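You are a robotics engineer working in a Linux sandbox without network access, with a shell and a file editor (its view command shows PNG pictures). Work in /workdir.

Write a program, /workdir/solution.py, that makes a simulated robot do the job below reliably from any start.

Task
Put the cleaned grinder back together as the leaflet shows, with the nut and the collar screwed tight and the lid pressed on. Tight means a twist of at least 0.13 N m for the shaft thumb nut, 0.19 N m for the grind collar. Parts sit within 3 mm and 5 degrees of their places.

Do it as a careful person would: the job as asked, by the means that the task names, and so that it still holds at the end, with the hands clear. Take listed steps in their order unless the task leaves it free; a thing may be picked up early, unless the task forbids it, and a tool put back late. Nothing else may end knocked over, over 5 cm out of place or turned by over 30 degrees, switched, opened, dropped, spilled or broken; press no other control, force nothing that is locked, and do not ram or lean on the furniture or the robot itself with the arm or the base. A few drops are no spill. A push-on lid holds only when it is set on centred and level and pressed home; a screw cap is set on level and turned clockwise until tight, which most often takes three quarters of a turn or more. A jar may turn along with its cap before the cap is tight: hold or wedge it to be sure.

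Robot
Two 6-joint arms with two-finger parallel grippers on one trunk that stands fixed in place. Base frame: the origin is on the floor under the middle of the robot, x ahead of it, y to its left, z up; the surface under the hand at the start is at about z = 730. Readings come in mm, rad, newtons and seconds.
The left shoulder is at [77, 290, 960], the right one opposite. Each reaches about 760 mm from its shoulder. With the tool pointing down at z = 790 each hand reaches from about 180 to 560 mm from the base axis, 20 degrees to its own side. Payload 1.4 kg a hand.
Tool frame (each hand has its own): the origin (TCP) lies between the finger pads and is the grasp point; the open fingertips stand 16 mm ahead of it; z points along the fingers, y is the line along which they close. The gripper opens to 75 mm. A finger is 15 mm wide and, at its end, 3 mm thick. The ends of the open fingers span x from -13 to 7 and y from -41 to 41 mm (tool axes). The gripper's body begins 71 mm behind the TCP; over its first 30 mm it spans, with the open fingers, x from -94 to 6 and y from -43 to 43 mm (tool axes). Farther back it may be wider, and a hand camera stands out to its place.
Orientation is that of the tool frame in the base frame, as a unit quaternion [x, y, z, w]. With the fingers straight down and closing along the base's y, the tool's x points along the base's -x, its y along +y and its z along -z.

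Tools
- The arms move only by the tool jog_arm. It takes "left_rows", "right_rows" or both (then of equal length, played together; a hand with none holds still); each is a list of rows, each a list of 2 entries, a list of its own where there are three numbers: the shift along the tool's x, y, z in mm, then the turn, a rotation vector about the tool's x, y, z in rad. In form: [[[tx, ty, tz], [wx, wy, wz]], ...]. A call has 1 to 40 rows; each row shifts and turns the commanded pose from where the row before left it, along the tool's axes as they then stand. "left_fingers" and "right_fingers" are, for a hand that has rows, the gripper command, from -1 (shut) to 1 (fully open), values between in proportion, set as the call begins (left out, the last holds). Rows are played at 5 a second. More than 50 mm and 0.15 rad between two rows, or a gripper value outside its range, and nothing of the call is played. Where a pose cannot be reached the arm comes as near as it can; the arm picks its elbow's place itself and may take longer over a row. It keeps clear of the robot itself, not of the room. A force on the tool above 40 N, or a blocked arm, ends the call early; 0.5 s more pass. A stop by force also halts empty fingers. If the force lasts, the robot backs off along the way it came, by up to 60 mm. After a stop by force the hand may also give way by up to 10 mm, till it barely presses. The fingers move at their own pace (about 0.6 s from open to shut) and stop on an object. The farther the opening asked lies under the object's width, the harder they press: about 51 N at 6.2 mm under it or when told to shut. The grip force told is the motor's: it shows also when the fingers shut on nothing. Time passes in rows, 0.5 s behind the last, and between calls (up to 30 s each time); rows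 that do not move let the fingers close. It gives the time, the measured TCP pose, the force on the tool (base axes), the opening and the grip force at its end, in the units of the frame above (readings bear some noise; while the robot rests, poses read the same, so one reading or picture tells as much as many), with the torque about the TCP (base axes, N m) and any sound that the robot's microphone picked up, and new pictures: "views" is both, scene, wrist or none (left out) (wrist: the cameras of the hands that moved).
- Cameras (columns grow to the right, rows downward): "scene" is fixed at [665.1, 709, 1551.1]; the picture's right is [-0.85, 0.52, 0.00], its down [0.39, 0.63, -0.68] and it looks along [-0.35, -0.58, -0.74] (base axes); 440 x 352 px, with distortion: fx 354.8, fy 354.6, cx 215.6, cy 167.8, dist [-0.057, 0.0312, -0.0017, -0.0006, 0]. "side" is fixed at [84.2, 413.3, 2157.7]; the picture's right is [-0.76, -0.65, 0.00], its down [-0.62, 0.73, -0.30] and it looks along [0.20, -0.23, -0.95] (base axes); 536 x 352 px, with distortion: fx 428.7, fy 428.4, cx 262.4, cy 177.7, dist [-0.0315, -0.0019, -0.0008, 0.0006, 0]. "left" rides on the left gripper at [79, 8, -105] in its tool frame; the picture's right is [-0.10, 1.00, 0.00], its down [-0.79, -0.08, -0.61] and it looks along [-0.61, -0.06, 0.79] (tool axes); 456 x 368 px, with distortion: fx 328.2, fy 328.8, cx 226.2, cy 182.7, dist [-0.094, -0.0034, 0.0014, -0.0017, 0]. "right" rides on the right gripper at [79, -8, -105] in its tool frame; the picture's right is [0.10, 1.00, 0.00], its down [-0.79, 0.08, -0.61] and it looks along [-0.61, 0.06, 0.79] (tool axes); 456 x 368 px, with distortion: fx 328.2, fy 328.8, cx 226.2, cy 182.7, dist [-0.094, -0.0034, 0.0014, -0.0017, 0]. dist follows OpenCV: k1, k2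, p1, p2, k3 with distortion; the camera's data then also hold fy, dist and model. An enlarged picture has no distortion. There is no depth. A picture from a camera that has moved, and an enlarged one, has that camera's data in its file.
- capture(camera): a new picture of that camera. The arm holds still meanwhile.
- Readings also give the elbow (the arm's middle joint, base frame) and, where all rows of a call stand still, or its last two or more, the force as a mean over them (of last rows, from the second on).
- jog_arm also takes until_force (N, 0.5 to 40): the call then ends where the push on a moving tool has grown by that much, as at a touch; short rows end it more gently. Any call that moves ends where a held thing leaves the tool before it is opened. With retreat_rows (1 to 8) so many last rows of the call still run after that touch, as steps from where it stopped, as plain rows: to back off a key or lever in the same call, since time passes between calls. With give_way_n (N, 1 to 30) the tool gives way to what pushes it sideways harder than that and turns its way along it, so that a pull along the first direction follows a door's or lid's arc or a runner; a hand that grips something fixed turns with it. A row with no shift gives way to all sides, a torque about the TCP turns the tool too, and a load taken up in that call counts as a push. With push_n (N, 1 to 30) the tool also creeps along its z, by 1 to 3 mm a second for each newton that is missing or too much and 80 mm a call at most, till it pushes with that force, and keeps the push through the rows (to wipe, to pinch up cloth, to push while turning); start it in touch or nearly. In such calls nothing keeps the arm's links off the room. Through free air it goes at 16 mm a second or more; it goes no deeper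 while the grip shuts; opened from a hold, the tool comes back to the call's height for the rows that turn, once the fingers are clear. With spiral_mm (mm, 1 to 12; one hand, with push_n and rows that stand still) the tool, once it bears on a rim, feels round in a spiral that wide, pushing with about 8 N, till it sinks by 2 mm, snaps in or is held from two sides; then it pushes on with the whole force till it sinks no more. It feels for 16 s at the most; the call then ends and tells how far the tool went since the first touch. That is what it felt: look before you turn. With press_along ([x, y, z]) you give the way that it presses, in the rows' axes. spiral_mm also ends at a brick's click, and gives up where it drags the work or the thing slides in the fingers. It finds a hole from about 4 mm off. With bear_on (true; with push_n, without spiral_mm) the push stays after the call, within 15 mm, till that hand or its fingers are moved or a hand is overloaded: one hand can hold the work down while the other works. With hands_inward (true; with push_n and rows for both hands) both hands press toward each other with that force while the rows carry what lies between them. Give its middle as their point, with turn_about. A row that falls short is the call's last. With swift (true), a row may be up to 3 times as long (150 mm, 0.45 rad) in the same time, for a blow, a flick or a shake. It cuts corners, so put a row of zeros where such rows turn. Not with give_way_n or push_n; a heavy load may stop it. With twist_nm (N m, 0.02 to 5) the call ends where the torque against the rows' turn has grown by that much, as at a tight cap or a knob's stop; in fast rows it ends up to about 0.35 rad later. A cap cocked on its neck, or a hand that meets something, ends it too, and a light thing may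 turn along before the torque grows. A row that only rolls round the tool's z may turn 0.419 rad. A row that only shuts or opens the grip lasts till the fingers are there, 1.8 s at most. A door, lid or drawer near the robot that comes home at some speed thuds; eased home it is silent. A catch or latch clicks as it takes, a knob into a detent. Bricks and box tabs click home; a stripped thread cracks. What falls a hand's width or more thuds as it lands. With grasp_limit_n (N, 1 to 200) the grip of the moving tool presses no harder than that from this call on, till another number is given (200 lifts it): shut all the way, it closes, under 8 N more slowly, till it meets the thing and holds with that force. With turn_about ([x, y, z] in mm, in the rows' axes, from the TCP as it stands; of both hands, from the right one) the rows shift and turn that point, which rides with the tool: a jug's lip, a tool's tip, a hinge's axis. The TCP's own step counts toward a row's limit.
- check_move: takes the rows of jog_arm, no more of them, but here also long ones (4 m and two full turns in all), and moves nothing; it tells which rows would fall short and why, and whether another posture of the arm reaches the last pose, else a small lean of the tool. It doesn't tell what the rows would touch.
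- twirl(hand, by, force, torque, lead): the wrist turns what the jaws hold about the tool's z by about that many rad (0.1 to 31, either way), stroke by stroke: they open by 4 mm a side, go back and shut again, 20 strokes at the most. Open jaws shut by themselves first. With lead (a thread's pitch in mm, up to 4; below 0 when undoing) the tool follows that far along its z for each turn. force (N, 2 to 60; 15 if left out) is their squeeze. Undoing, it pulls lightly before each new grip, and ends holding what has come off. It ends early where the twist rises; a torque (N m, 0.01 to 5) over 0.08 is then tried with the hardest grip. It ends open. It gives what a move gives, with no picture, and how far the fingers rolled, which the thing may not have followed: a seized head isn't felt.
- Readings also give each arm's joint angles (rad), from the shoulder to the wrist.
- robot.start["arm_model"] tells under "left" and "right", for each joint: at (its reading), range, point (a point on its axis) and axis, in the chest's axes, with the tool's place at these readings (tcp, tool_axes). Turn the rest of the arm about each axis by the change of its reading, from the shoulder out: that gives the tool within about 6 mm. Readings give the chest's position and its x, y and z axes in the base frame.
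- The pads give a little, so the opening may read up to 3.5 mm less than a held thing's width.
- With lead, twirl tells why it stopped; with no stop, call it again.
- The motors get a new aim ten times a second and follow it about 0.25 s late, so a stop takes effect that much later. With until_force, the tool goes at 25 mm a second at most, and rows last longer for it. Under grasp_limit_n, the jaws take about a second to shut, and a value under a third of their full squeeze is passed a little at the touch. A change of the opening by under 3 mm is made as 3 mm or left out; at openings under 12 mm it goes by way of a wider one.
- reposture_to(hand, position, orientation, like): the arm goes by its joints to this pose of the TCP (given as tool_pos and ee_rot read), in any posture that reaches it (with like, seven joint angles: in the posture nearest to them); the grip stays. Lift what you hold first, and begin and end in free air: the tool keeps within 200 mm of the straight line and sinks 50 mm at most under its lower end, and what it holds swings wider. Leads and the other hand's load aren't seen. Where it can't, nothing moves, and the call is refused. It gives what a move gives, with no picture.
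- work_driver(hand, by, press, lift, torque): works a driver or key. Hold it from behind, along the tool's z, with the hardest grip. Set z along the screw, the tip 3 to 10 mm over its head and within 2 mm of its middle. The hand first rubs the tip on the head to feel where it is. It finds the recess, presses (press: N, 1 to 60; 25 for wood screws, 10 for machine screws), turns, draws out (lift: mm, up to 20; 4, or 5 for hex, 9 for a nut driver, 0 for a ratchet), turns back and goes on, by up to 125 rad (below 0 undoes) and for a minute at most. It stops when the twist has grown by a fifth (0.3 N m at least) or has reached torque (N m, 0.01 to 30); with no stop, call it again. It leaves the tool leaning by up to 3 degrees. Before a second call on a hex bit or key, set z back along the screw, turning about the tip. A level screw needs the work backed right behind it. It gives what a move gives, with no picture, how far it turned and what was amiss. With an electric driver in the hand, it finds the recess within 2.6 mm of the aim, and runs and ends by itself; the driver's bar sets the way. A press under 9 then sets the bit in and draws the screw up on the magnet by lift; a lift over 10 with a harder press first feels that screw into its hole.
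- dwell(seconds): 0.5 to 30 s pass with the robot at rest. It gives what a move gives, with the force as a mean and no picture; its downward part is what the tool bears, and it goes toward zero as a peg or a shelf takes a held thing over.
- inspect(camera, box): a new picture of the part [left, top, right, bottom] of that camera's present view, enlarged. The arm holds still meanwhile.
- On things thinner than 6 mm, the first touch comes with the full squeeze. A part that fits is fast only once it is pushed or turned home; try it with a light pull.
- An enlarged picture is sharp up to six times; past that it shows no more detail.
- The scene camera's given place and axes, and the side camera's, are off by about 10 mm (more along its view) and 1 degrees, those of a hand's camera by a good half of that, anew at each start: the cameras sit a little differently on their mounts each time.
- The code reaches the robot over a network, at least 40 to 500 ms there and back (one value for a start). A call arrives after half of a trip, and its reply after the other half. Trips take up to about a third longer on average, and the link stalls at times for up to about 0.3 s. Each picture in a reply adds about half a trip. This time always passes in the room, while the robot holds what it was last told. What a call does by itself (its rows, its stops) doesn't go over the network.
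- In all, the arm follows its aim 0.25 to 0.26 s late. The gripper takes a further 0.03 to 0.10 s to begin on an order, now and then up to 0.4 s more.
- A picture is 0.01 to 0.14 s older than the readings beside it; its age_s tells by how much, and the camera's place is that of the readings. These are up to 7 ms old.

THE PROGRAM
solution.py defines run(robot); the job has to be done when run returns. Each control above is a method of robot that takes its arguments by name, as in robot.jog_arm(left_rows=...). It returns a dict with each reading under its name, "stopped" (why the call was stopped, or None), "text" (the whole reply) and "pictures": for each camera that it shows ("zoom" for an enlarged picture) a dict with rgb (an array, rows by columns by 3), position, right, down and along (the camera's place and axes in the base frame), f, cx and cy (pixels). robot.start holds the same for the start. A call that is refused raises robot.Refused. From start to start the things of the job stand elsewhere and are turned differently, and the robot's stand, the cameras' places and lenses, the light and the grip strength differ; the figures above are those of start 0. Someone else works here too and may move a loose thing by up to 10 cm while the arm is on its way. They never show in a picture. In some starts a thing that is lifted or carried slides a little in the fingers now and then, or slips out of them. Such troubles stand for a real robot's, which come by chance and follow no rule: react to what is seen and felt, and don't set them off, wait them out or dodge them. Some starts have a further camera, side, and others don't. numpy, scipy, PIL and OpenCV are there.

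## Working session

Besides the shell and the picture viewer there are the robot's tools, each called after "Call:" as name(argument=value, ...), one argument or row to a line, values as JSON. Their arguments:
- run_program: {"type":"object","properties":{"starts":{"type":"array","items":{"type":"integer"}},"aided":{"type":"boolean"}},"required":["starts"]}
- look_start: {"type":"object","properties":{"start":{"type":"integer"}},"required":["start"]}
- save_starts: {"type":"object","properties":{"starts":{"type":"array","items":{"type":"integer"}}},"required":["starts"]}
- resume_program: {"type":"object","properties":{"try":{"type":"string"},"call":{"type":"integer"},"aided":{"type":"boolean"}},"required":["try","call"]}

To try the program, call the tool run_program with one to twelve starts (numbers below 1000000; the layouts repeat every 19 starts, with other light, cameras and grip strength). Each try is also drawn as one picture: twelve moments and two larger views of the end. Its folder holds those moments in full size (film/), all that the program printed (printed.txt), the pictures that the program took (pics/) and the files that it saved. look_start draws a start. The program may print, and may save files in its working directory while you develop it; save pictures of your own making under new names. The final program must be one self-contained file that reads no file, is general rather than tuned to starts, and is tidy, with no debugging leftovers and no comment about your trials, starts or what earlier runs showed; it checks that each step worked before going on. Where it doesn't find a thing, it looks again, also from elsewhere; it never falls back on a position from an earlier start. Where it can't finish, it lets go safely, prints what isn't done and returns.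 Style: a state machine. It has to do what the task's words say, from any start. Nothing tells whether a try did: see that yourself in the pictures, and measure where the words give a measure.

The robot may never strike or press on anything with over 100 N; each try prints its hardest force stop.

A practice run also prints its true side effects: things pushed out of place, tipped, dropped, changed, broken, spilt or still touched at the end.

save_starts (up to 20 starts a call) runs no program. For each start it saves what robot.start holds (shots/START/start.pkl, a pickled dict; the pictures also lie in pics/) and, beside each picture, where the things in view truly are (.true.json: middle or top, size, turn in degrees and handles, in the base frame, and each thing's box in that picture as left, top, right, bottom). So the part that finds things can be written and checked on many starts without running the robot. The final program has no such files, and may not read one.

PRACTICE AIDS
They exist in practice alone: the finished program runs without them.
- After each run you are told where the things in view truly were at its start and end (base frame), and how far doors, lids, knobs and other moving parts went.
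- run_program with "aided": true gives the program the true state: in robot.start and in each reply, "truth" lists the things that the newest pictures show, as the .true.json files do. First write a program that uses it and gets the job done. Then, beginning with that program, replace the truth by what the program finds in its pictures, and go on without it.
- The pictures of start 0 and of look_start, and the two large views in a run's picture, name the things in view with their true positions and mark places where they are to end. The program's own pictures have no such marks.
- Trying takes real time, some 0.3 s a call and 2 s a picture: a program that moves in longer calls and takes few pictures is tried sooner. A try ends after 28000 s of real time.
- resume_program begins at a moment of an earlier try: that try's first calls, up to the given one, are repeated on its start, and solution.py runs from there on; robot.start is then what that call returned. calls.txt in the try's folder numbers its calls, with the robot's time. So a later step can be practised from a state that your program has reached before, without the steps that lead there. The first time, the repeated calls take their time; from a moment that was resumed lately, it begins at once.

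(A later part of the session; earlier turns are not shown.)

```bash
cd /workdir; ls; wc -l src/*.py dev/*.py; cat src/a_geom.py src/b_shape.py src/c_models.py
```

```text
__pycache__
bak
dev
pics
runs
shots
solution.py
src
start0
tmp
truth_all.txt
   172 src/a_geom.py
   180 src/b_shape.py
   166 src/c_models.py
   216 src/d_vision.py
   127 src/e_belief.py
   267 src/f_arm.py
    85 src/g_room.py
   166 src/h_bench.py
   283 src/i_skills.py
   156 src/j_fasten.py
    46 dev/base0.py
    10 dev/crop.py
   105 dev/dbg.py
    55 dev/e_asm.py
    37 dev/e_body.py
    18 dev/e_common.py
    15 dev/e_creep.py
    21 dev/e_fric.py
    36 dev/e_glide.py
    25 dev/e_nut.py
    40 dev/e_self.py
    14 dev/e_sink.py
     7 dev/ed.py
    19 dev/kin0.py
     4 dev/load.py
    41 dev/m_body.py
    19 dev/m_body2.py
    18 dev/m_body3.py
     9 dev/m_body4.py
    15 dev/m_cal.py
    34 dev/m_cal2.py
    18 dev/m_cal3.py
    41 dev/m_cal4.py
    19 dev/m_chute.py
    44 dev/m_fing.py
    15 dev/m_fing2.py
    42 dev/m_fing3.py
    12 dev/m_fing4.py
    12 dev/m_k.py
    37 dev/m_one.py
    46 dev/m_parts.py
    23 dev/m_self.py
    39 dev/m_self2.py
    49 dev/m_tri.py
   104 dev/meas.py
    17 dev/mont.py
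    17 dev/o_feas.py
    16 dev/off.py
    25 dev/plotlay.py
    10 dev/sheet.py
    10 dev/showlog.py
    16 dev/t.py
     9 dev/truth.py
     4 dev/wrap0.py
    44 dev/x0.py
  3075 total
"""Put the cleaned coffee grinder back together as its leaflet shows.

Lengths are in mm and angles in rad.  Poses are 4 x 4 matrices in the base frame.
"""
import functools
import itertools
import math
from dataclasses import dataclass

import cv2
import numpy as np
from scipy import linalg, ndimage
from scipy.spatial import ConvexHull
from scipy.spatial.distance import cdist
from scipy.spatial.transform import Rotation

UP = np.array([0.0, 0.0, 1.0])
DEG = math.pi / 180
RANDOM = np.random.default_rng(1)


# ---------------------------------------------------------------- geometry

def rotation(vector):
    return cv2.Rodrigues(np.array(vector, float))[0]


def rotvec(matrix):
    return Rotation.from_matrix(matrix[:3, :3]).as_rotvec()


def pose(turn=None, place=(0, 0, 0)):
    result = np.eye(4)
    if turn is not None:
        result[:3, :3] = turn
    result[:3, 3] = place
    return result


def shift(x=0.0, y=0.0, z=0.0):
    return pose(None, (x, y, z))


def spin(x=0.0, y=0.0, z=0.0):
    return pose(rotation((x, y, z)))


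def twist(six):
    """The pose of a shift (first three numbers) and a rotation vector (last three)."""
    return pose(rotation(six[3:6]), six[:3])


def inverse(frame):
    return pose(frame[:3, :3].T, -frame[:3, :3].T @ frame[:3, 3])


def apply(frame, points):
    return np.asarray(points, float) @ frame[:3, :3].T + frame[:3, 3]


def norm(vector):
    return float(np.linalg.norm(vector))


def unit(vector):
    vector = np.asarray(vector, float)
    return vector / np.maximum(np.linalg.norm(vector, axis=-1, keepdims=True), 1e-12)


def wrap(angle, period=2 * math.pi):
    return (angle + period / 2) % period - period / 2


def angle_between(a, b):
    return math.atan2(norm(np.cross(a, b)), float(np.dot(a, b)))


def swing(a, b):
    """The least rotation that takes direction a to direction b."""
    axis = np.cross(a, b)
    if norm(axis) < 1e-9:
        axis = np.cross(a, np.roll(a, 1) + (0.1, 0.2, 0.3))
    return rotation(unit(axis) * angle_between(a, b))


def heading(vector):
    return math.atan2(vector[1], vector[0])


def between(a, b, share):
    return pose(a[:3, :3] @ rotation(share * rotvec(a[:3, :3].T @ b[:3, :3])),
                a[:3, 3] + share * (b[:3, 3] - a[:3, 3]))


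def gap_between(a, b):
    """Distance and angle from one pose to another."""
    return norm(a[:3, 3] - b[:3, 3]), norm(rotvec(a[:3, :3].T @ b[:3, :3]))


def hand_down(place, yaw=0.0, pitch=0.0):
    """Tool pose with the fingers down, the camera looking toward yaw, the tips leaning that way by pitch."""
    return shift(*place) @ spin(z=yaw) @ spin(y=math.pi - pitch)


# ---------------------------------------------------------------- arm kinematics

class Chain:
    """Forward and inverse kinematics of one arm, from the model that the robot tells."""

    JOINTS = [0, 1, 3, 4, 5, 6]
    REST = np.array([0, 0, math.pi / 2, 0, math.pi / 2, 0])

    def __init__(self, model, chest):
        points = np.array(model["point"], float)[self.JOINTS] + chest
        axes = unit(np.array(model["axis"], float)[self.JOINTS])
        tool = pose(np.array(model["tool_axes"]).T, np.array(model["tcp"]) + chest)
        self.points, self.axes, self.tool = points, axes, tool
        points, axes, tool = self.links(2 * self.REST - np.array(model["at"])[self.JOINTS])
        self.points, self.axes = points, np.round(axes)
        self.points[:, 1] = points[0, 1]
        self.tool = pose(np.round(tool[:3, :3]), (tool[0, 3], points[0, 1], tool[2, 3]))
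        self.limits = np.array(model["range"])[self.JOINTS]
        self.base = self.points[0]
        wrist = np.array([points[4, 0], self.base[1], points[5, 2]])
        self.wrist = apply(inverse(self.tool), wrist)
        self.upper = norm(self.points[2] - self.points[1])
        fore = self.points[3] - self.points[2]
        self.fore, self.crook = norm(fore), math.atan2(fore[2], fore[0])
        self.stub = wrist[0] - self.points[3, 0]

    def links(self, q):
        """Points and axes of the joints, and the tool's pose."""
        frame = np.eye(4)
        points, axes = np.zeros((6, 3)), np.zeros((6, 3))
        for i in range(6):
            points[i], axes[i] = apply(frame, self.points[i]), frame[:3, :3] @ self.axes[i]
            turn = rotation(self.axes[i] * (q[i] - self.REST[i]))
            frame = frame @ pose(turn, self.points[i] - turn @ self.points[i])
        return points, axes, frame @ self.tool

    def forward(self, q):
        return self.links(q)[2]

    def solve(self, tool):
        """Joint angles, elbow up, for a tool pose; None out of reach.  Limits are not checked."""
        wrist = apply(tool, self.wrist)
        azimuth = heading(wrist - self.base)
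        out = np.array([math.cos(azimuth), math.sin(azimuth), 0])
        side = np.array([-out[1], out[0], 0])
        along = tool[:3, 2]
        dip = math.atan2(-along[2], along @ out)
        reach = (wrist - self.base) @ out - (self.points[1, 0] - self.base[0]) - self.stub * math.cos(dip)
        rise = wrist[2] - self.points[1, 2] + self.stub * math.sin(dip)
        cosine = (reach ** 2 + rise ** 2 - self.upper ** 2 - self.fore ** 2) / (2 * self.upper * self.fore)
        if abs(cosine) > 1:
            return None
        bend = math.acos(cosine)
        shoulder = math.atan2(reach, rise) - math.atan2(self.fore * math.sin(bend),
                                                        self.upper + self.fore * math.cos(bend))
        elbow = bend + self.crook
        knuckle = out * math.sin(dip) + UP * math.cos(dip)
        roll = math.atan2(-tool[:3, 0] @ np.cross(along, knuckle), -tool[:3, 0] @ knuckle)
        return np.array([azimuth * self.axes[0, 2], shoulder, elbow, dip - shoulder - elbow + math.pi / 2,
                         math.pi / 2 + math.asin(np.clip(along @ side, -1, 1)) * self.axes[4, 2],
                         roll * self.axes[5, 0]])

    def slack(self, q):
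        """How far the joints stay from their limits and the elbow from being straight."""
        if q is None:
            return -1.0
        return float(min((q - self.limits[:, 0]).min(), (self.limits[:, 1] - q).min(),
                         (q[2] - self.crook - 0.2) / 2))


# ---------------------------------------------------------------- solid models

def polygon_distance(outline, points):
    """Signed distance of plane points from a polygon, below zero inside."""
    a, b = outline, np.roll(outline, -1, axis=0)
    nearest = np.full(points.shape[:-1], np.inf)
    inside = np.zeros(points.shape[:-1], bool)
    for p, q in zip(a, b):
        along, rel = q - p, points - p
        share = np.clip(rel @ along / max(along @ along, 1e-12), 0, 1)
        nearest = np.minimum(nearest, np.linalg.norm(rel - share[..., None] * along, axis=-1))
        if along[1]:
            inside ^= ((p[1] > points[..., 1]) != (q[1] > points[..., 1])) & \
                      (rel[..., 0] < rel[..., 1] * along[0] / along[1])
    return np.where(inside, -nearest, nearest)


class Section:
    """A polygon's signed distance, as a table."""

    CELL, BORDER = 0.25, 6.0

    def __init__(self, outline):
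        self.outline = np.array(outline, float)
        self.low = self.outline.min(axis=0) - self.BORDER
        self.high = self.outline.max(axis=0) + self.BORDER
        self.table = None

    def distance(self, a, b):
        if self.table is None:
            axes = [np.arange(lo, hi + self.CELL, self.CELL) for lo, hi in zip(self.low, self.high)]
            self.table = polygon_distance(self.outline, np.stack(np.meshgrid(*axes, indexing="ij"), -1))
        near_a, near_b = np.clip(a, self.low[0], self.high[0]), np.clip(b, self.low[1], self.high[1])
        rows = ((near_a - self.low[0]) / self.CELL + 0.5).astype(int)
        columns = ((near_b - self.low[1]) / self.CELL + 0.5).astype(int)
        return self.table[rows, columns] + np.hypot(a - near_a, b - near_b)


class Shape:
    """A rigid thing: solids for hiding and colliding, and edges that show in pictures.

    It looks the same after a turn by `period` about its z; 0 stands for any turn.
    """

    def __init__(self, spacing=1.5, period=0.0):
        self.spacing, self.period = spacing, period
        self.solids, self.flanks = [], []
        self.points, self.tangents = np.zeros((0, 3)), np.zeros((0, 3))
        self.low, self.high = np.full(3, np.inf), np.full(3, -np.inf)

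    def solid(self, distance, low, high):
        self.solids.append((distance, np.array(low, float), np.array(high, float)))
        self.low, self.high = np.minimum(self.low, low), np.maximum(self.high, high)

    def edge(self, points, tangents):
        self.points = np.vstack([self.points, points])
        self.tangents = np.vstack([self.tangents, unit(tangents)])

    def count(self, length):
        return max(2, round(length / self.spacing))

    def line(self, start, end):
        start, end = np.array(start, float), np.array(end, float)
        n = self.count(norm(end - start))
        self.edge(start + (np.arange(n)[:, None] + 0.5) / n * (end - start), np.tile(end - start, (n, 1)))

    def circle(self, radius, z, centre=(0, 0), arc=(0, 2 * math.pi)):
        n = self.count(max(radius, 4) * (arc[1] - arc[0]))
        angles = arc[0] + (np.arange(n) + 0.5) / n * (arc[1] - arc[0])
        c, s = np.cos(angles), np.sin(angles)
        self.edge(np.c_[centre[0] + radius * c, centre[1] + radius * s, np.full(n, z)], np.c_[-s, c, 0 * c])

    def fluted(self, radius, depth, lobes, z, phase=0.0):
        n = self.count(2 * math.pi * radius)
        angles = np.arange(n) / n * 2 * math.pi
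        radii = radius + depth * np.cos(lobes * angles + phase)
        points = np.c_[radii * np.cos(angles), radii * np.sin(angles), np.full(n, z)]
        self.edge(points, np.roll(points, -1, axis=0) - np.roll(points, 1, axis=0))

    def lathe(self, profile, rims=(), sides=(), centre=(0, 0), arc=(0, 2 * math.pi)):
        """A turned solid.  Rims are the profile's corners that show, sides the stretches that give an outline."""
        section = Section([(r if r else -20, z) for r, z in profile])
        middle, half = (arc[0] + arc[1]) / 2, (arc[1] - arc[0]) / 2

        def distance(p):
            x, y = p[..., 0] - centre[0], p[..., 1] - centre[1]
            radius = np.hypot(x, y)
            result = section.distance(radius, p[..., 2])
            if half < 3.14:
                beyond = np.abs(wrap(np.arctan2(y, x) - middle)) - half
                result = np.maximum(result, radius * np.sin(np.clip(beyond, -1.5, 1.5)))
            return result

        (_, foot), (wide, top) = np.min(profile, axis=0), np.max(profile, axis=0)
        self.solid(distance, (centre[0] - wide, centre[1] - wide, foot), (centre[0] + wide, centre[1] + wide, top))
        for i in rims:
            self.circle(*profile[i], centre, arc)
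        for i in sides:
            self.flanks.append((np.array(centre, float), profile[i], profile[i + 1], middle, half))

    def prism(self, outline, foot, top, frame=np.eye(4), levels=(), corners=()):
        """An outline drawn up along z; it shows at the given levels and upright at the given corners."""
        section, back = Section(outline), inverse(frame)

        def distance(p):
            p = apply(back, p)
            flat = section.distance(p[..., 0], p[..., 1])
            rise = np.maximum(foot - p[..., 2], p[..., 2] - top)
            return np.where((flat > 0) & (rise > 0), np.hypot(flat, rise), np.maximum(flat, rise))

        ends = apply(frame, [(x, y, z) for x, y in outline for z in (foot, top)])
        self.solid(distance, ends.min(axis=0), ends.max(axis=0))
        for z in levels:
            for a, b in zip(outline, list(outline[1:]) + [outline[0]]):
                self.line(*apply(frame, [(*a, z), (*b, z)]))
        for i in corners:
            self.line(*apply(frame, [(*outline[i], foot), (*outline[i], top)]))

    def box(self, xs, ys, zs, frame=np.eye(4), shown=True):
        outline = [(xs[0], ys[0]), (xs[1], ys[0]), (xs[1], ys[1]), (xs[0], ys[1])]
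        self.prism(outline, *zs, frame, zs if shown else (), range(4) if shown else ())

    def hull(self, corners):
        """The convex solid with these corners."""
        planes = np.unique(ConvexHull(corners).equations.round(6), axis=0)
        self.solid(lambda p: (p @ planes[:, :3].T + planes[:, 3]).max(axis=-1),
                   np.min(corners, axis=0), np.max(corners, axis=0))

    def path(self, corners):
        for start, end in zip(corners, corners[1:]):
            self.line(start, end)

    def distance(self, points, within=6.0):
        """Signed distance of points from the thing, cut off at `within`."""
        result = np.full(len(points), float(within))
        near = np.nonzero(((points > self.low - within) & (points < self.high + within)).all(axis=1))[0]
        points = points[near]
        for distance, low, high in self.solids if len(near) else ():
            close = ((points > low - within) & (points < high + within)).all(axis=1)
            if close.any():
                result[near[close]] = np.minimum(result[near[close]], distance(points[close]))
        return result

    def edges_from(self, eye):
        """Points and tangents of the edges and of the outline seen from a place."""
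        points, tangents = [self.points], [self.tangents]
        for centre, (r0, z0), (r1, z1), middle, half in self.flanks:
            away = eye[:2] - centre
            cosine = (r0 + (r1 - r0) / (z1 - z0) * (eye[2] - z0)) / max(norm(away), 1e-6)
            n = self.count(math.hypot(r1 - r0, z1 - z0))
            for sign in (-1, 1) if abs(cosine) < 0.95 else ():
                angle = heading(away) + sign * math.acos(cosine)
                if abs(wrap(angle - middle)) <= half:
                    out = np.array([math.cos(angle), math.sin(angle)])
                    start, end = np.append(centre + r0 * out, z0), np.append(centre + r1 * out, z1)
                    points.append(start + (np.arange(n)[:, None] + 0.5) / n * (end - start))
                    tangents.append(np.tile(unit(end - start), (n, 1)))
        return np.vstack(points), np.vstack(tangents)

    def hides(self, points, eye, margin=-0.3):
        """Which points the thing hides from a place; all in its own frame."""
        rays = eye - points
        lengths = np.linalg.norm(rays, axis=1)
        rays = rays / lengths[:, None]
        with np.errstate(divide="ignore", invalid="ignore"):
            a, b = (self.low - max(margin, 0) - points) / rays, (self.high + max(margin, 0) - points) / rays
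        enter = np.maximum(np.nanmax(np.minimum(a, b), axis=1), 0.3)
        leave = np.minimum(np.nanmin(np.maximum(a, b), axis=1), lengths)
        hidden = np.zeros(len(points), bool)
        live = np.nonzero(enter < leave)[0]
        travelled = enter[live]
        while len(live):
            room = self.distance(points[live] + travelled[:, None] * rays[live], 8.0) - margin
            hidden[live[room < 0]] = True
            travelled = travelled + np.maximum(room, 0.7)
            going = (room >= 0) & (travelled < leave[live])
            live, travelled = live[going], travelled[going]
        return hidden


# ---------------------------------------------------------------- the hand, the grinder and its parts

TABLE, BOARD = 730.0, 740.0
TURN = 2 * math.pi

# Sections of a finger: z, front x, back x, and from half the opening out: pad, front edge, back edge.
FINGER = np.array([(16.0, 6.95, -3.3, -0.57, 2.8, 2.8), (-10.55, 7.0, -27.85, 0.89, 7.65, 6.6),
                   (-34.0, 7.2, -49.5, 2.18, 17.15, 14.1), (-52.4, 7.45, -70.0, 3.2, 24.6, 21.0),
                   (-70.2, 7.9, -85.0, 4.2, 24.0, 21.0)])
HAND_BALLS = np.array([(x, y, z, 8) for x in np.linspace(-87, -1, 8) for y in np.linspace(-36, 36, 7) for z in (-78, -94)] +
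                      [(-44, 0, -115, 35), (-44, 0, -150, 35), (-85, 0, -118, 28),
                       (82, 0, -110, 28), (50, 0, -132, 16), (15, 0, -148, 16)], float)
# The hand as the robot's own check for collisions sees it.
COARSE_HAND = np.array([(x, side * y, z, r) for side in (1, -1) for x, y, z, r in (
    (-9, 39, 9, 19), (5, 56, -40, 12), (-20, 63, -70, 14), (-74, 52, -58, 19), (-35, 55, -31, 13),
    (-35, 5, -140, 37), (32, 5, -140, 17), (71, 13, -107, 17), (90, 16, -112, 13))], float)
PAD = np.array([1.3, 0.0, 13.0])


@functools.lru_cache(64)
def hand_shape(gap):
    """The gripper, with the edges that its own camera sees."""
    shape = Shape()
    for side in (1, -1):
        levels = [[(x, side * (gap / 2 + y), z) for x, y in ((front, pad), (front, thick), (back, thin), (back, pad))]
                  for z, front, back, pad, thick, thin in FINGER]
        for lower, upper in zip(levels, levels[1:]):
            shape.hull(lower + upper)
        shape.path([level[1] for level in levels])
        shape.path([level[3] for level in levels[:3]])
        shape.edge(np.linspace(levels[0][0], levels[0][1], 8)[1:-1], [(0, 1, 0)] * 6)
    shape.box((-96, 11), (-62, 62), (-101, -66), shown=False)
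    shape.lathe([(0, -200), (30, -200), (30, -101), (0, -101)], centre=(-44, 0))
    return shape


@functools.lru_cache(64)
def hand_balls(gap):
    """The gripper as balls (x, y, z, radius) for testing room; they grow with the distance from the tips."""
    balls = []
    for z in (16, 13, 10, 6, 2, -3, -9, -16, -24, -33, -43, -54, -66):
        front, back, pad, thick, thin = (np.interp(-z, -FINGER[:, 0], FINGER[:, k]) for k in range(1, 6))
        for share in np.linspace(0, 1, 2 + int((front - back) / (3.5 + 0.15 * (16 - z)))):
            for y in (pad, thick + share * (thin - thick)):
                balls += [(front + share * (back - front), side * (gap / 2 + y), z, 0.035 * (16 - z)) for side in (1, -1)]
    return np.vstack([balls, HAND_BALLS])


def turned(profile, sides=(), rims=None, period=0.0):
    shape = Shape(1.0, period)
    shape.lathe(profile, [i for i, (r, _) in enumerate(profile) if r] if rims is None else rims, sides)
    return shape


def rounded(x, half_x, half_y, radius):
    """Outline of a rectangle with round corners whose middle is at (x, 0)."""
    return [(x + sx * (half_x - radius) + radius * math.cos(angle), sy * (half_y - radius) + radius * math.sin(angle))
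            for k, (sx, sy) in enumerate(((1, 1), (-1, 1), (-1, -1), (1, -1)))
            for angle in np.linspace(k, k + 1, 5) * TURN / 4]


SLOTS = [TURN / 6, TURN / 2, -TURN / 6]


def body_shape():
    """Origin under the shaft, x toward the cup."""
    shape = Shape(1.5, TURN)
    floor, top, inner, outer = 129.8, 150.0, 29.7, 39.7
    shape.lathe([(0, floor), (4, floor), (4, 172.6), (3, 174.3), (0, 174.3)], (1, 2, 3), (1,))
    wall = [(inner, floor), (inner, top), (outer, top), (outer, floor)]
    for slot in SLOTS:
        arc = (slot + 17 * DEG, slot + 103 * DEG)
        shape.lathe(wall, (0, 1, 2), (2,), arc=arc)
        for angle in arc:
            shape.path(apply(spin(z=angle), [(r, 0, z) for r, z in wall + wall[:1]]))
        shape.lathe([(0, floor), (2.23, floor), (2.23, 138.2), (1.26, 139.2), (0, 139.2)], (1, 3), (1,),
                    centre=(35 * math.cos(slot), 35 * math.sin(slot)))
    shape.lathe([(0, 23.6), (42.4, 23.6), (42.4, 126.1), (41.3, 127.5), (41.3, floor), (0, floor)], (1, 2, 3, 4), (1,))
    shape.box((39, 54.5), (-12, 12), (98.1, 115.9))
    shape.path([(x, y, 115.9) for x, y in ((45.5, -8.8), (51.9, -8.8), (51.9, 8.8), (45.5, 8.8), (45.5, -8.8))])
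    shape.lathe([(27.9, 23.6), (27.9, 25.6), (32.1, 25.6), (32.1, 23.6)], range(4), centre=(89.9, 0))
    shape.prism(rounded(38.7, 90, 55, 21.3), 9, 23.6, levels=(9, 23.6))
    shape.box((-40, 117), (-44, 44), (0, 9), shown=False)
    return shape


def chute_shape():
    """Origin in the spout's mouth, x away from the tower."""
    shape = turned([(8, 0), (11, 0), (11, 37.7), (9.2, 39.9), (0, 39.9), (0, 25), (8, 25)], (1,), (0, 1, 2), TURN)
    shape.circle(9.2, 39.9, arc=(-2.3, 2.3))
    shape.prism([(-6.3, -10.6), (-39.6, -10.6), (-39.6, 10.6), (-6.3, 10.6)], 26, 39.7, corners=range(4))
    for z in (26, 39.7):
        shape.path([(-6.3, -10.6, z), (-39.6, -10.6, z), (-39.6, 10.6, z), (-6.3, 10.6, z)])
    shape.box((-38.5, -33.5), (-8, 8), (13, 26))
    return shape


def sweeper_shape():
    shape = turned([(4.65, 0), (19.8, 0), (19.8, 2.45), (8.85, 2.45), (8.85, 12), (4.65, 12)], (3,), period=TURN / 3)
    for k in range(3):
        shape.box((8.85, 19.55), (-0.92, 0.92), (2.45, 5.2), spin(z=k * TURN / 3))
    return shape


def cone_shape():
    shape = turned([(4.55, 0), (14.3, 0), (9.7, 17.2), (4.55, 17.2)], (), (0, 3), TURN / 9)
    shape.fluted(14.9, 0.63, 9, 0.3, 3.13)
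    shape.fluted(10.1, 0.43, 9, 17.2)
    return shape


def carrier_shape():
    shape = turned([(21.3, 0), (29, 0), (29, 24), (26.1, 24), (25, 22.7), (25, 6.9), (21.3, 6.9)], (1,),
                   period=TURN / 3)
    for k in range(3):
        shape.box((28.5, 39.3), (-5.4, 5.4), (9.2, 12.8), spin(z=k * TURN / 3))
    return shape


def guard_shape():
    shape = turned([(17.55, 0.5), (21.5, 0.9), (21.5, 9.8), (17.55, 10)], (1,))
    shape.lathe([(0, 8.4), (10.8, 8.4), (10.8, 10), (6.3, 10), (6.3, 28.4), (4.9, 30), (0, 30)], range(1, 6), (3,))
    return shape


def board_shape():
    """Origin in the middle of its top, y along its length."""
    shape = Shape(6.0)
    shape.prism(rounded(0, 160, 420, 12), TABLE - BOARD, 0, levels=(0,))
    return shape


def trunk_shape():
    """The robot's stand, in the base frame."""
    shape = Shape()
    shape.box((-200, 156), (-425, 425), (700, 850), shown=False)
    shape.box((-200, 30), (-60, 60), (700, 1600), shown=False)
    for y in (-300, 300):
        shape.lathe([(0, 850), (51, 850), (51, 1015), (0, 1015)], centre=(60, y))
    return shape


SHAPES = {
    "trunk": trunk_shape(),
    "board": board_shape(),
    "body": body_shape(),
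    "cup": turned([(0, 0), (26.5, 0), (26.5, 58), (24.3, 58), (24.3, 3.4), (0, 3.4)], (1,)),
    "chute": chute_shape(),
    "sweeper": sweeper_shape(),
    "cone": cone_shape(),
    "spacer": turned([(4.55, 0.2), (8.3, 0.2), (8.3, 3.8), (4.55, 3.8)], (1,)),
    "nut": turned([(4.25, 0), (9, 0), (8.85, 11.85), (4.25, 11.85)], (1,)),
    "spring": turned([(3.05, 0), (4.5, 0), (4.5, 14), (3.05, 14)], (1,)),
    "carrier": carrier_shape(),
    "ring": turned([(17, 0), (23.5, 0), (23.5, 22), (20.3, 22)], (1,), (1, 2, 3)),
    "collar": turned([(40.5, 0), (44, 0), (44, 23.2), (44, 25.3), (43.05, 26.4), (28.3, 26.4), (28.3, 45), (23.5, 45),
                      (22.6, 43.9), (22.6, 26.2), (18.9, 26.2), (18.9, 23.1), (40.5, 23.1)], (1, 5),
                     (0, 1, 2, 3, 4, 5, 6, 7, 8, 10, 11)),
    "guard": guard_shape(),
    "hopper": turned([(18.7, 0), (22, 0), (22, 7), (28.5, 7), (28.5, 36), (25.8, 36), (25.8, 22), (18.7, 11.7)],
                     (3,), (0, 1, 3, 4, 5, 7)),
    "bellows": turned([(22.5, 0), (25, 0), (25, 6), (27.8, 6), (28, 38), (22.5, 38)], (3,), (0, 1, 3, 4, 5)),
    "lid": turned([(0, 0), (22, 0), (22, 7), (28.5, 7), (28.5, 16), (26.5, 18), (0, 18)], (3,), (1, 3, 4, 5)),
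}
```

```bash
cd /workdir; cat src/d_vision.py src/e_belief.py
```

```text
# ---------------------------------------------------------------- pictures and model fitting

def sample(image, uv):
    """Bilinear samples of an image at points whose last axis is (column, row)."""
    flat = np.ascontiguousarray(uv, np.float32).reshape(-1, 2)
    padded = np.vstack([flat, np.zeros((-len(flat) % 256 + 256, 2), np.float32)]).reshape(-1, 256, 2)
    values = cv2.remap(image, padded, None, cv2.INTER_LINEAR, borderMode=cv2.BORDER_REPLICATE)
    return values.reshape(-1, *image.shape[2:])[:len(flat)].reshape(*uv.shape[:-1], *image.shape[2:])


def camera_frame(picture):
    axes = np.array([picture["right"], picture["down"], picture["along"]]).T
    return pose(Rotation.from_matrix(axes).as_matrix(), picture["position"])


class View:
    """An undistorted picture with its camera's pose: x to the right, y down, z along the view."""

    BINS = 8

    def __init__(self, picture, frame=None):
        self.rgb, self.f = picture["rgb"], picture["f"]
        self.middle = np.array([picture["cx"], picture["cy"]])
        if picture.get("dist") is not None:
            lens, plain = (np.array([(self.f, 0, self.middle[0]), (0, fy, self.middle[1]), (0, 0, 1)])
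                           for fy in (picture.get("fy", self.f), self.f))
            self.rgb = cv2.undistort(self.rgb, lens, np.array(picture["dist"], float), None, plain)
        self.told = camera_frame(picture)
        self.frame = self.told if frame is None else frame
        self.size = np.array(self.rgb.shape[1::-1])
        self.tone = cv2.GaussianBlur(np.log(self.rgb.astype(np.float32) + 30) * 100, (0, 0), 0.7)
        self.covers = []
        self.responses = {}

    @property
    def eye(self):
        return self.frame[:3, 3]

    def project(self, points):
        local = apply(inverse(self.frame), points)
        return self.middle + self.f * local[..., :2] / np.maximum(local[..., 2:], 1e-3)

    def ray(self, uv):
        flat = (np.asarray(uv, float) - self.middle) / self.f
        return unit(np.concatenate([flat, np.ones_like(flat[..., :1])], -1) @ self.frame[:3, :3].T)

    def ground(self, uv, z):
        ray = self.ray(uv)
        return self.eye + ray * ((z - self.eye[2]) / ray[..., 2:])

    def holds(self, uv, border=2):
        return ((uv >= border) & (uv <= self.size - 1 - border)).all(axis=-1)

    def scale(self, point):
        """Pixels to the millimetre at a point."""
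        return self.f / max((point - self.eye) @ self.frame[:3, 2], 1.0)

    def covered(self, points, covers=()):
        """Which points lie behind the things given as (shape, pose, margin)."""
        hidden = np.zeros(len(points), bool)
        for shape, frame, margin in [*self.covers, *covers]:
            back = inverse(frame)
            hidden[~hidden] = shape.hides(apply(back, points[~hidden]), apply(back, self.eye), margin)
        return hidden

    def normals(self, points, tangents):
        uv = self.project(points)
        along = self.project(points + 0.05 * tangents) - uv
        return uv, unit(along)[:, ::-1] * (1, -1), np.linalg.norm(along, axis=1) / 0.05

    def edges(self, shape, frame, covers=(), border=2):
        """The shape's edges that show, in its own frame."""
        eye = apply(inverse(frame), self.eye)
        points, tangents = shape.edges_from(eye)
        placed = apply(frame, points)
        uv, _, stretch = self.normals(placed, tangents @ frame[:3, :3].T)
        keep = self.holds(uv, border) & (stretch > 0.3 * self.scale(frame[:3, 3]))
        keep[keep] = ~shape.hides(points[keep], eye)
        keep[keep] = ~self.covered(placed[keep], covers)
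        return points[keep], tangents[keep]

    def response(self, shrink):
        """For each direction, how much edge there is at or next to each pixel of the shrunk picture."""
        if shrink not in self.responses:
            tone = cv2.GaussianBlur(self.tone, (0, 0), 0.3 + 0.25 * shrink)
            dx, dy = (cv2.Sobel(tone, cv2.CV_32F, *order, scale=1 / 8) for order in ((1, 0), (0, 1)))
            xx, yy, xy = (dx * dx).mean(axis=2), (dy * dy).mean(axis=2), (dx * dy).mean(axis=2)
            strength = np.sqrt(xx + yy)
            angle = 0.5 * np.arctan2(2 * xy, xx - yy)
            grid = np.stack(np.meshgrid(*map(np.arange, self.size)), -1)
            across = np.stack([np.cos(angle), np.sin(angle)], -1)
            crest = (strength >= sample(strength, grid + across)) & (strength >= sample(strength, grid - across))
            strength = crest * strength ** 2 / (strength ** 2 + 2.5 ** 2)
            maps = []
            for k in range(self.BINS):
                layer = strength * np.maximum(np.cos(2 * angle - 2 * math.pi * k / self.BINS), 0) ** 3
                layer = cv2.dilate(layer.astype(np.float32), np.ones((shrink | 1, shrink | 1)))[::shrink, ::shrink]
                layer = np.maximum(layer, 0.7 * cv2.dilate(layer, np.ones((3, 3))))
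                maps.append(layer - 0.6 * cv2.blur(layer, (13, 13)))
            self.responses[shrink] = np.array(maps)
        return self.responses[shrink]

    def slide(self, points, tangents, reach, shrink=2):
        """Score of edges for each shift in the picture of up to `reach` pixels, and the shifts."""
        maps = self.response(shrink)
        r = max(1, round(reach / shrink))
        uv, normal, _ = self.normals(points, tangents)
        bins = np.round(np.arctan2(normal[:, 1], normal[:, 0]) / math.pi * self.BINS).astype(int) % self.BINS
        total = np.zeros((2 * r + 1, 2 * r + 1), np.float32)
        for (u, v), k in zip(np.round(uv / shrink).astype(int).tolist(), bins.tolist()):
            left, top = max(u - r, 0), max(v - r, 0)
            patch = maps[k, top:max(v + r + 1, 0), left:max(u + r + 1, 0)]
            total[top - v + r:top - v + r + patch.shape[0], left - u + r:left - u + r + patch.shape[1]] += patch
        return total / max(len(uv), 12), np.arange(-r, r + 1) * shrink

    def crests(self, uv, normal, reach):
        """Offsets along the normals at which the colour changes most, and how clear each is."""
        steps = np.arange(-reach - 1.5, reach + 2)
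        tangent = normal[:, ::-1] * (1, -1)
        grid = (uv[:, None, None] + steps[:, None, None] * normal[:, None, None]
                + np.array([-1.5, 0, 1.5])[:, None] * tangent[:, None, None])
        profile = sample(self.tone, grid).mean(axis=2)
        slope = np.sqrt((np.diff(profile, axis=1) ** 2).mean(axis=2))
        before, here, after = slope[:, :-2], slope[:, 1:-1], slope[:, 2:]
        crest = (here > before) & (here >= after)
        offsets = steps[1:-2] + 0.5 + 0.5 * (before - after) / np.minimum(before - 2 * here + after, -1e-6) * crest
        return offsets, crest * here ** 2 / (here ** 2 + 3.0 ** 2)


def match(view, points, tangents, width):
    """For each edge point: its normal in the picture, the offset to the likeliest crest, and its weight."""
    uv, normal, _ = view.normals(points, tangents)
    offsets, clear = view.crests(uv, normal, math.ceil(2.5 * width))
    weights = clear * np.exp(-0.5 * (offsets / width) ** 2)
    best = weights.argmax(axis=1)
    rows = np.arange(len(uv))
    return normal, offsets[rows, best], weights[rows, best] * view.holds(uv)


class Fit:
    """A shape's pose as fitted to a picture; `info` is what the picture alone tells about it."""

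    def __init__(self, frame, score, count, info):
        self.frame, self.score, self.count, self.info = frame, score, count, info


def refine(view, shape, frame, spread, prior=None, covers=(), widths=(4, 2.5, 1.6, 1.1)):
    """Fit a shape's pose to the edges in a picture.

    The pose is drawn toward `prior`, with the given spreads of its six freedoms (or their information matrix).
    """
    prior = frame if prior is None else prior
    spread = np.asarray(spread, float)
    stiffness = np.diag(spread ** -2.0) if spread.ndim == 1 else spread
    info = np.zeros((6, 6))
    for stage, width in enumerate(widths):
        if stage in (0, len(widths) - 2):
            points, tangents = view.edges(shape, frame, covers)
            if len(points) < 8:
                return Fit(frame, 0.0, len(points), info)
        for _ in range(3):
            placed = apply(frame, points)
            normal, offset, weight = match(view, placed, tangents @ frame[:3, :3].T, width)
            local = apply(inverse(view.frame), placed)
            pull = np.c_[normal, -(normal * local[:, :2]).sum(axis=1) / local[:, 2]] * (view.f / local[:, 2:])
            pull = pull @ view.frame[:3, :3].T @ frame[:3, :3]
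            jacobian = np.c_[pull, np.cross(points, pull)]
            weight = weight * min(1, 60 / len(points)) / max(0.6 * width, 0.8) ** 2
            info = jacobian.T @ (jacobian * weight[:, None])
            off = inverse(prior) @ frame
            step = np.linalg.solve(info + stiffness,
                                   jacobian.T @ (weight * offset) - stiffness @ np.r_[off[:3, 3], rotvec(off)])
            frame = frame @ twist(step)
    score = match(view, apply(frame, points), tangents @ frame[:3, :3].T, widths[-1])[2].mean()
    return Fit(frame, float(score), len(points), info)


def search(view, shape, guesses, reach, covers=(), keep=3, level=False):
    """The likeliest poses among guesses that may each be off by `reach` mm across the view.

    With `level` they are moved in their own height, else at their distance from the camera.
    """
    found = []
    for frame in guesses:
        points, tangents = view.edges(shape, frame, covers, border=-1000)
        if len(points) < 8:
            continue
        every = max(1, len(points) // 160)
        points, tangents = apply(frame, points[::every]), tangents[::every] @ frame[:3, :3].T
        middle = points.mean(axis=0)
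        scale = view.scale(middle)
        total, shifts = view.slide(points, tangents, reach * scale, int(np.clip(round(0.7 * scale), 1, 3)))
        rows, columns = np.nonzero(total == cv2.dilate(total, np.ones((7, 7))))
        for i in np.argsort(-total[rows, columns])[:keep]:
            uv = view.project(middle) + (shifts[columns[i]], shifts[rows[i]])
            ray = view.ray(uv)
            if level:
                place = view.ground(uv, middle[2])
            else:
                place = view.eye + ray * view.f / scale / (ray @ view.frame[:3, 2])
            found.append((float(total[rows[i], columns[i]]), shift(*(place - middle)) @ frame))
    return [frame for _, frame in sorted(found, key=lambda item: -item[0])[:keep]]


def variants(shape, cov, centre):
    """Small turns about a point that cover the doubt about a shape's rotation."""
    step = np.clip(4 / norm((shape.high - shape.low)[:2]), 0.06, 0.14)
    span = min(2.2 * math.sqrt(cov[5, 5]), shape.period / 2)
    turns = [np.outer(np.arange(-(span // step), span // step + 1) * step, UP)]
    values, axes = np.linalg.eigh(cov[3:5, 3:5])
    for value, axis in zip(values, axes.T):
        count = 2.2 * math.sqrt(max(value, 0)) // 0.18
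        turns.append(np.outer(np.arange(-count, count + 1) * 0.18, np.r_[axis, 0]))
    return [shift(*centre) @ spin(*(a + b)) @ spin(*yaw) @ shift(*-centre) for yaw, a, b in itertools.product(*turns)]


# ---------------------------------------------------------------- what is known, and how well

def adjoint(frame):
    """Takes a small shift and turn in a frame's own axes to those of the frame that it is given in."""
    turn, place = frame[:3, :3], frame[:3, 3]
    result = np.zeros((6, 6))
    result[:3, :3] = result[3:, 3:] = turn
    result[:3, 3:] = np.cross(place, turn.T).T
    return result


def untwist(frame):
    return np.r_[frame[:3, 3], rotvec(frame)]


def variance(spread, pivot=None):
    """Covariance from spreads; those of a pose may be given for turns about a pivot."""
    cov = np.diag(np.square(np.asarray(spread, float)))
    return cov if pivot is None else adjoint(shift(*pivot)) @ cov @ adjoint(shift(*pivot)).T


class Belief:
    """One Kalman filter over the errors of both arms and cameras and the poses of all things."""

    def __init__(self):
        self.mean, self.cov = np.zeros(0), np.zeros((0, 0))

    def add(self, mean, spread):
        span = slice(len(self.mean), len(self.mean) + len(mean))
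        self.mean, self.cov = np.r_[self.mean, mean], linalg.block_diag(self.cov, variance(spread))
        return span

    def rewrite(self, span, jacobian, noise):
        """The errors in a span become this mix of the present ones, with some fresh noise."""
        cross = jacobian @ self.cov
        own = cross @ jacobian.T + noise
        self.cov[span], self.cov[:, span] = cross, cross.T
        self.cov[span, span] = own

    def fade(self, span, kept, spread):
        """A drifting error keeps only a share of itself."""
        self.mean[span] *= kept
        self.rewrite(span, kept * np.eye(len(self.mean))[span], (1 - kept ** 2) * variance(spread))

    def constrain(self, jacobian, miss, spread):
        """Learn that a mix of the errors should grow by `miss`."""
        cross = jacobian @ self.cov
        gain = np.linalg.solve(cross @ jacobian.T + variance(spread), cross).T
        self.mean = self.mean + gain @ miss
        self.cov = self.cov - gain @ cross

    def doubt(self, thing, origin, ray=np.zeros(3)):
        """Covariance of one pose as seen from another."""
        jacobian = thing.jacobian_from(origin, ray)
        return jacobian @ self.cov @ jacobian.T

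    def observe(self, thing, camera, ray, seen, info, noise):
        """Take in a pose, seen along a ray, that was fitted under this filter's own prediction plus `noise`."""
        start = self.mean.copy()
        for _ in range(3):
            jacobian = thing.jacobian_from(camera, ray)
            cross = jacobian @ self.cov
            total = cross @ jacobian.T + noise
            miss = untwist(inverse(thing.apparent(ray)) @ camera.frame @ seen) + jacobian @ (self.mean - start)
            self.mean = start + cross.T @ np.linalg.solve(total, miss)
        cov = self.cov - cross.T @ np.linalg.solve(np.eye(6) + info @ total, info) @ cross
        self.cov = (cov + cov.T) / 2


class Thing:
    """Something with an uncertain pose, in the room or fixed to a holder.

    Its model may be a little too large or too small, so that it seems farther or nearer than it is.
    """

    def __init__(self, belief, kind, local, spread, holder=None):
        self.belief, self.kind, self.anchor, self.holder = belief, kind, local, holder
        self.span = belief.add(np.zeros(6), spread)
        self.size = belief.add([0], [0.002 + 0.3 / norm(self.shape.high - self.shape.low) if kind in SHAPES else 0.001])

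    @property
    def shape(self):
        return SHAPES[self.kind]

    @property
    def local(self):
        return self.anchor @ twist(self.belief.mean[self.span])

    @property
    def frame(self):
        return self.holder.frame @ self.local if self.holder else self.local

    @property
    def middle(self):
        return apply(self.frame, (self.shape.low + self.shape.high) / 2)

    def apparent(self, ray):
        """The pose that it seems to have to a camera whose ray to it, in its own axes, is this one."""
        return self.frame @ shift(*(ray * self.belief.mean[self.size]))

    def jacobian(self):
        """How the pose, in its own axes, depends on the filter's errors."""
        result = np.eye(len(self.belief.mean))[self.span]
        return result + adjoint(inverse(self.local)) @ self.holder.jacobian() if self.holder else result

    def jacobian_from(self, origin, ray=np.zeros(3)):
        result = self.jacobian()
        result[:3, self.size] = ray[:, None]
        return result - adjoint(inverse(self.frame) @ origin.frame) @ origin.jacobian() if origin else result

    def put(self, frame, spread, holder=None):
        """Forget the old pose for this one."""
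        self.holder, self.anchor = holder, inverse(holder.frame) @ frame if holder else frame
        self.belief.mean[self.span] = 0
        self.belief.rewrite(self.span, np.zeros((6, len(self.belief.mean))), variance(spread))

    def hand_over(self, holder, spread, pivot=None):
        """From now on it is fixed to another holder; it may have shifted by `spread` meanwhile."""
        frame, jacobian = self.frame, self.jacobian_from(holder)
        self.holder, self.anchor = holder, inverse(holder.frame) @ frame if holder else frame
        self.belief.mean[self.span] = 0
        self.belief.rewrite(self.span, jacobian, variance(spread, pivot))

    def loosen(self, spread, pivot=None):
        self.hand_over(self.holder, spread, pivot)
```

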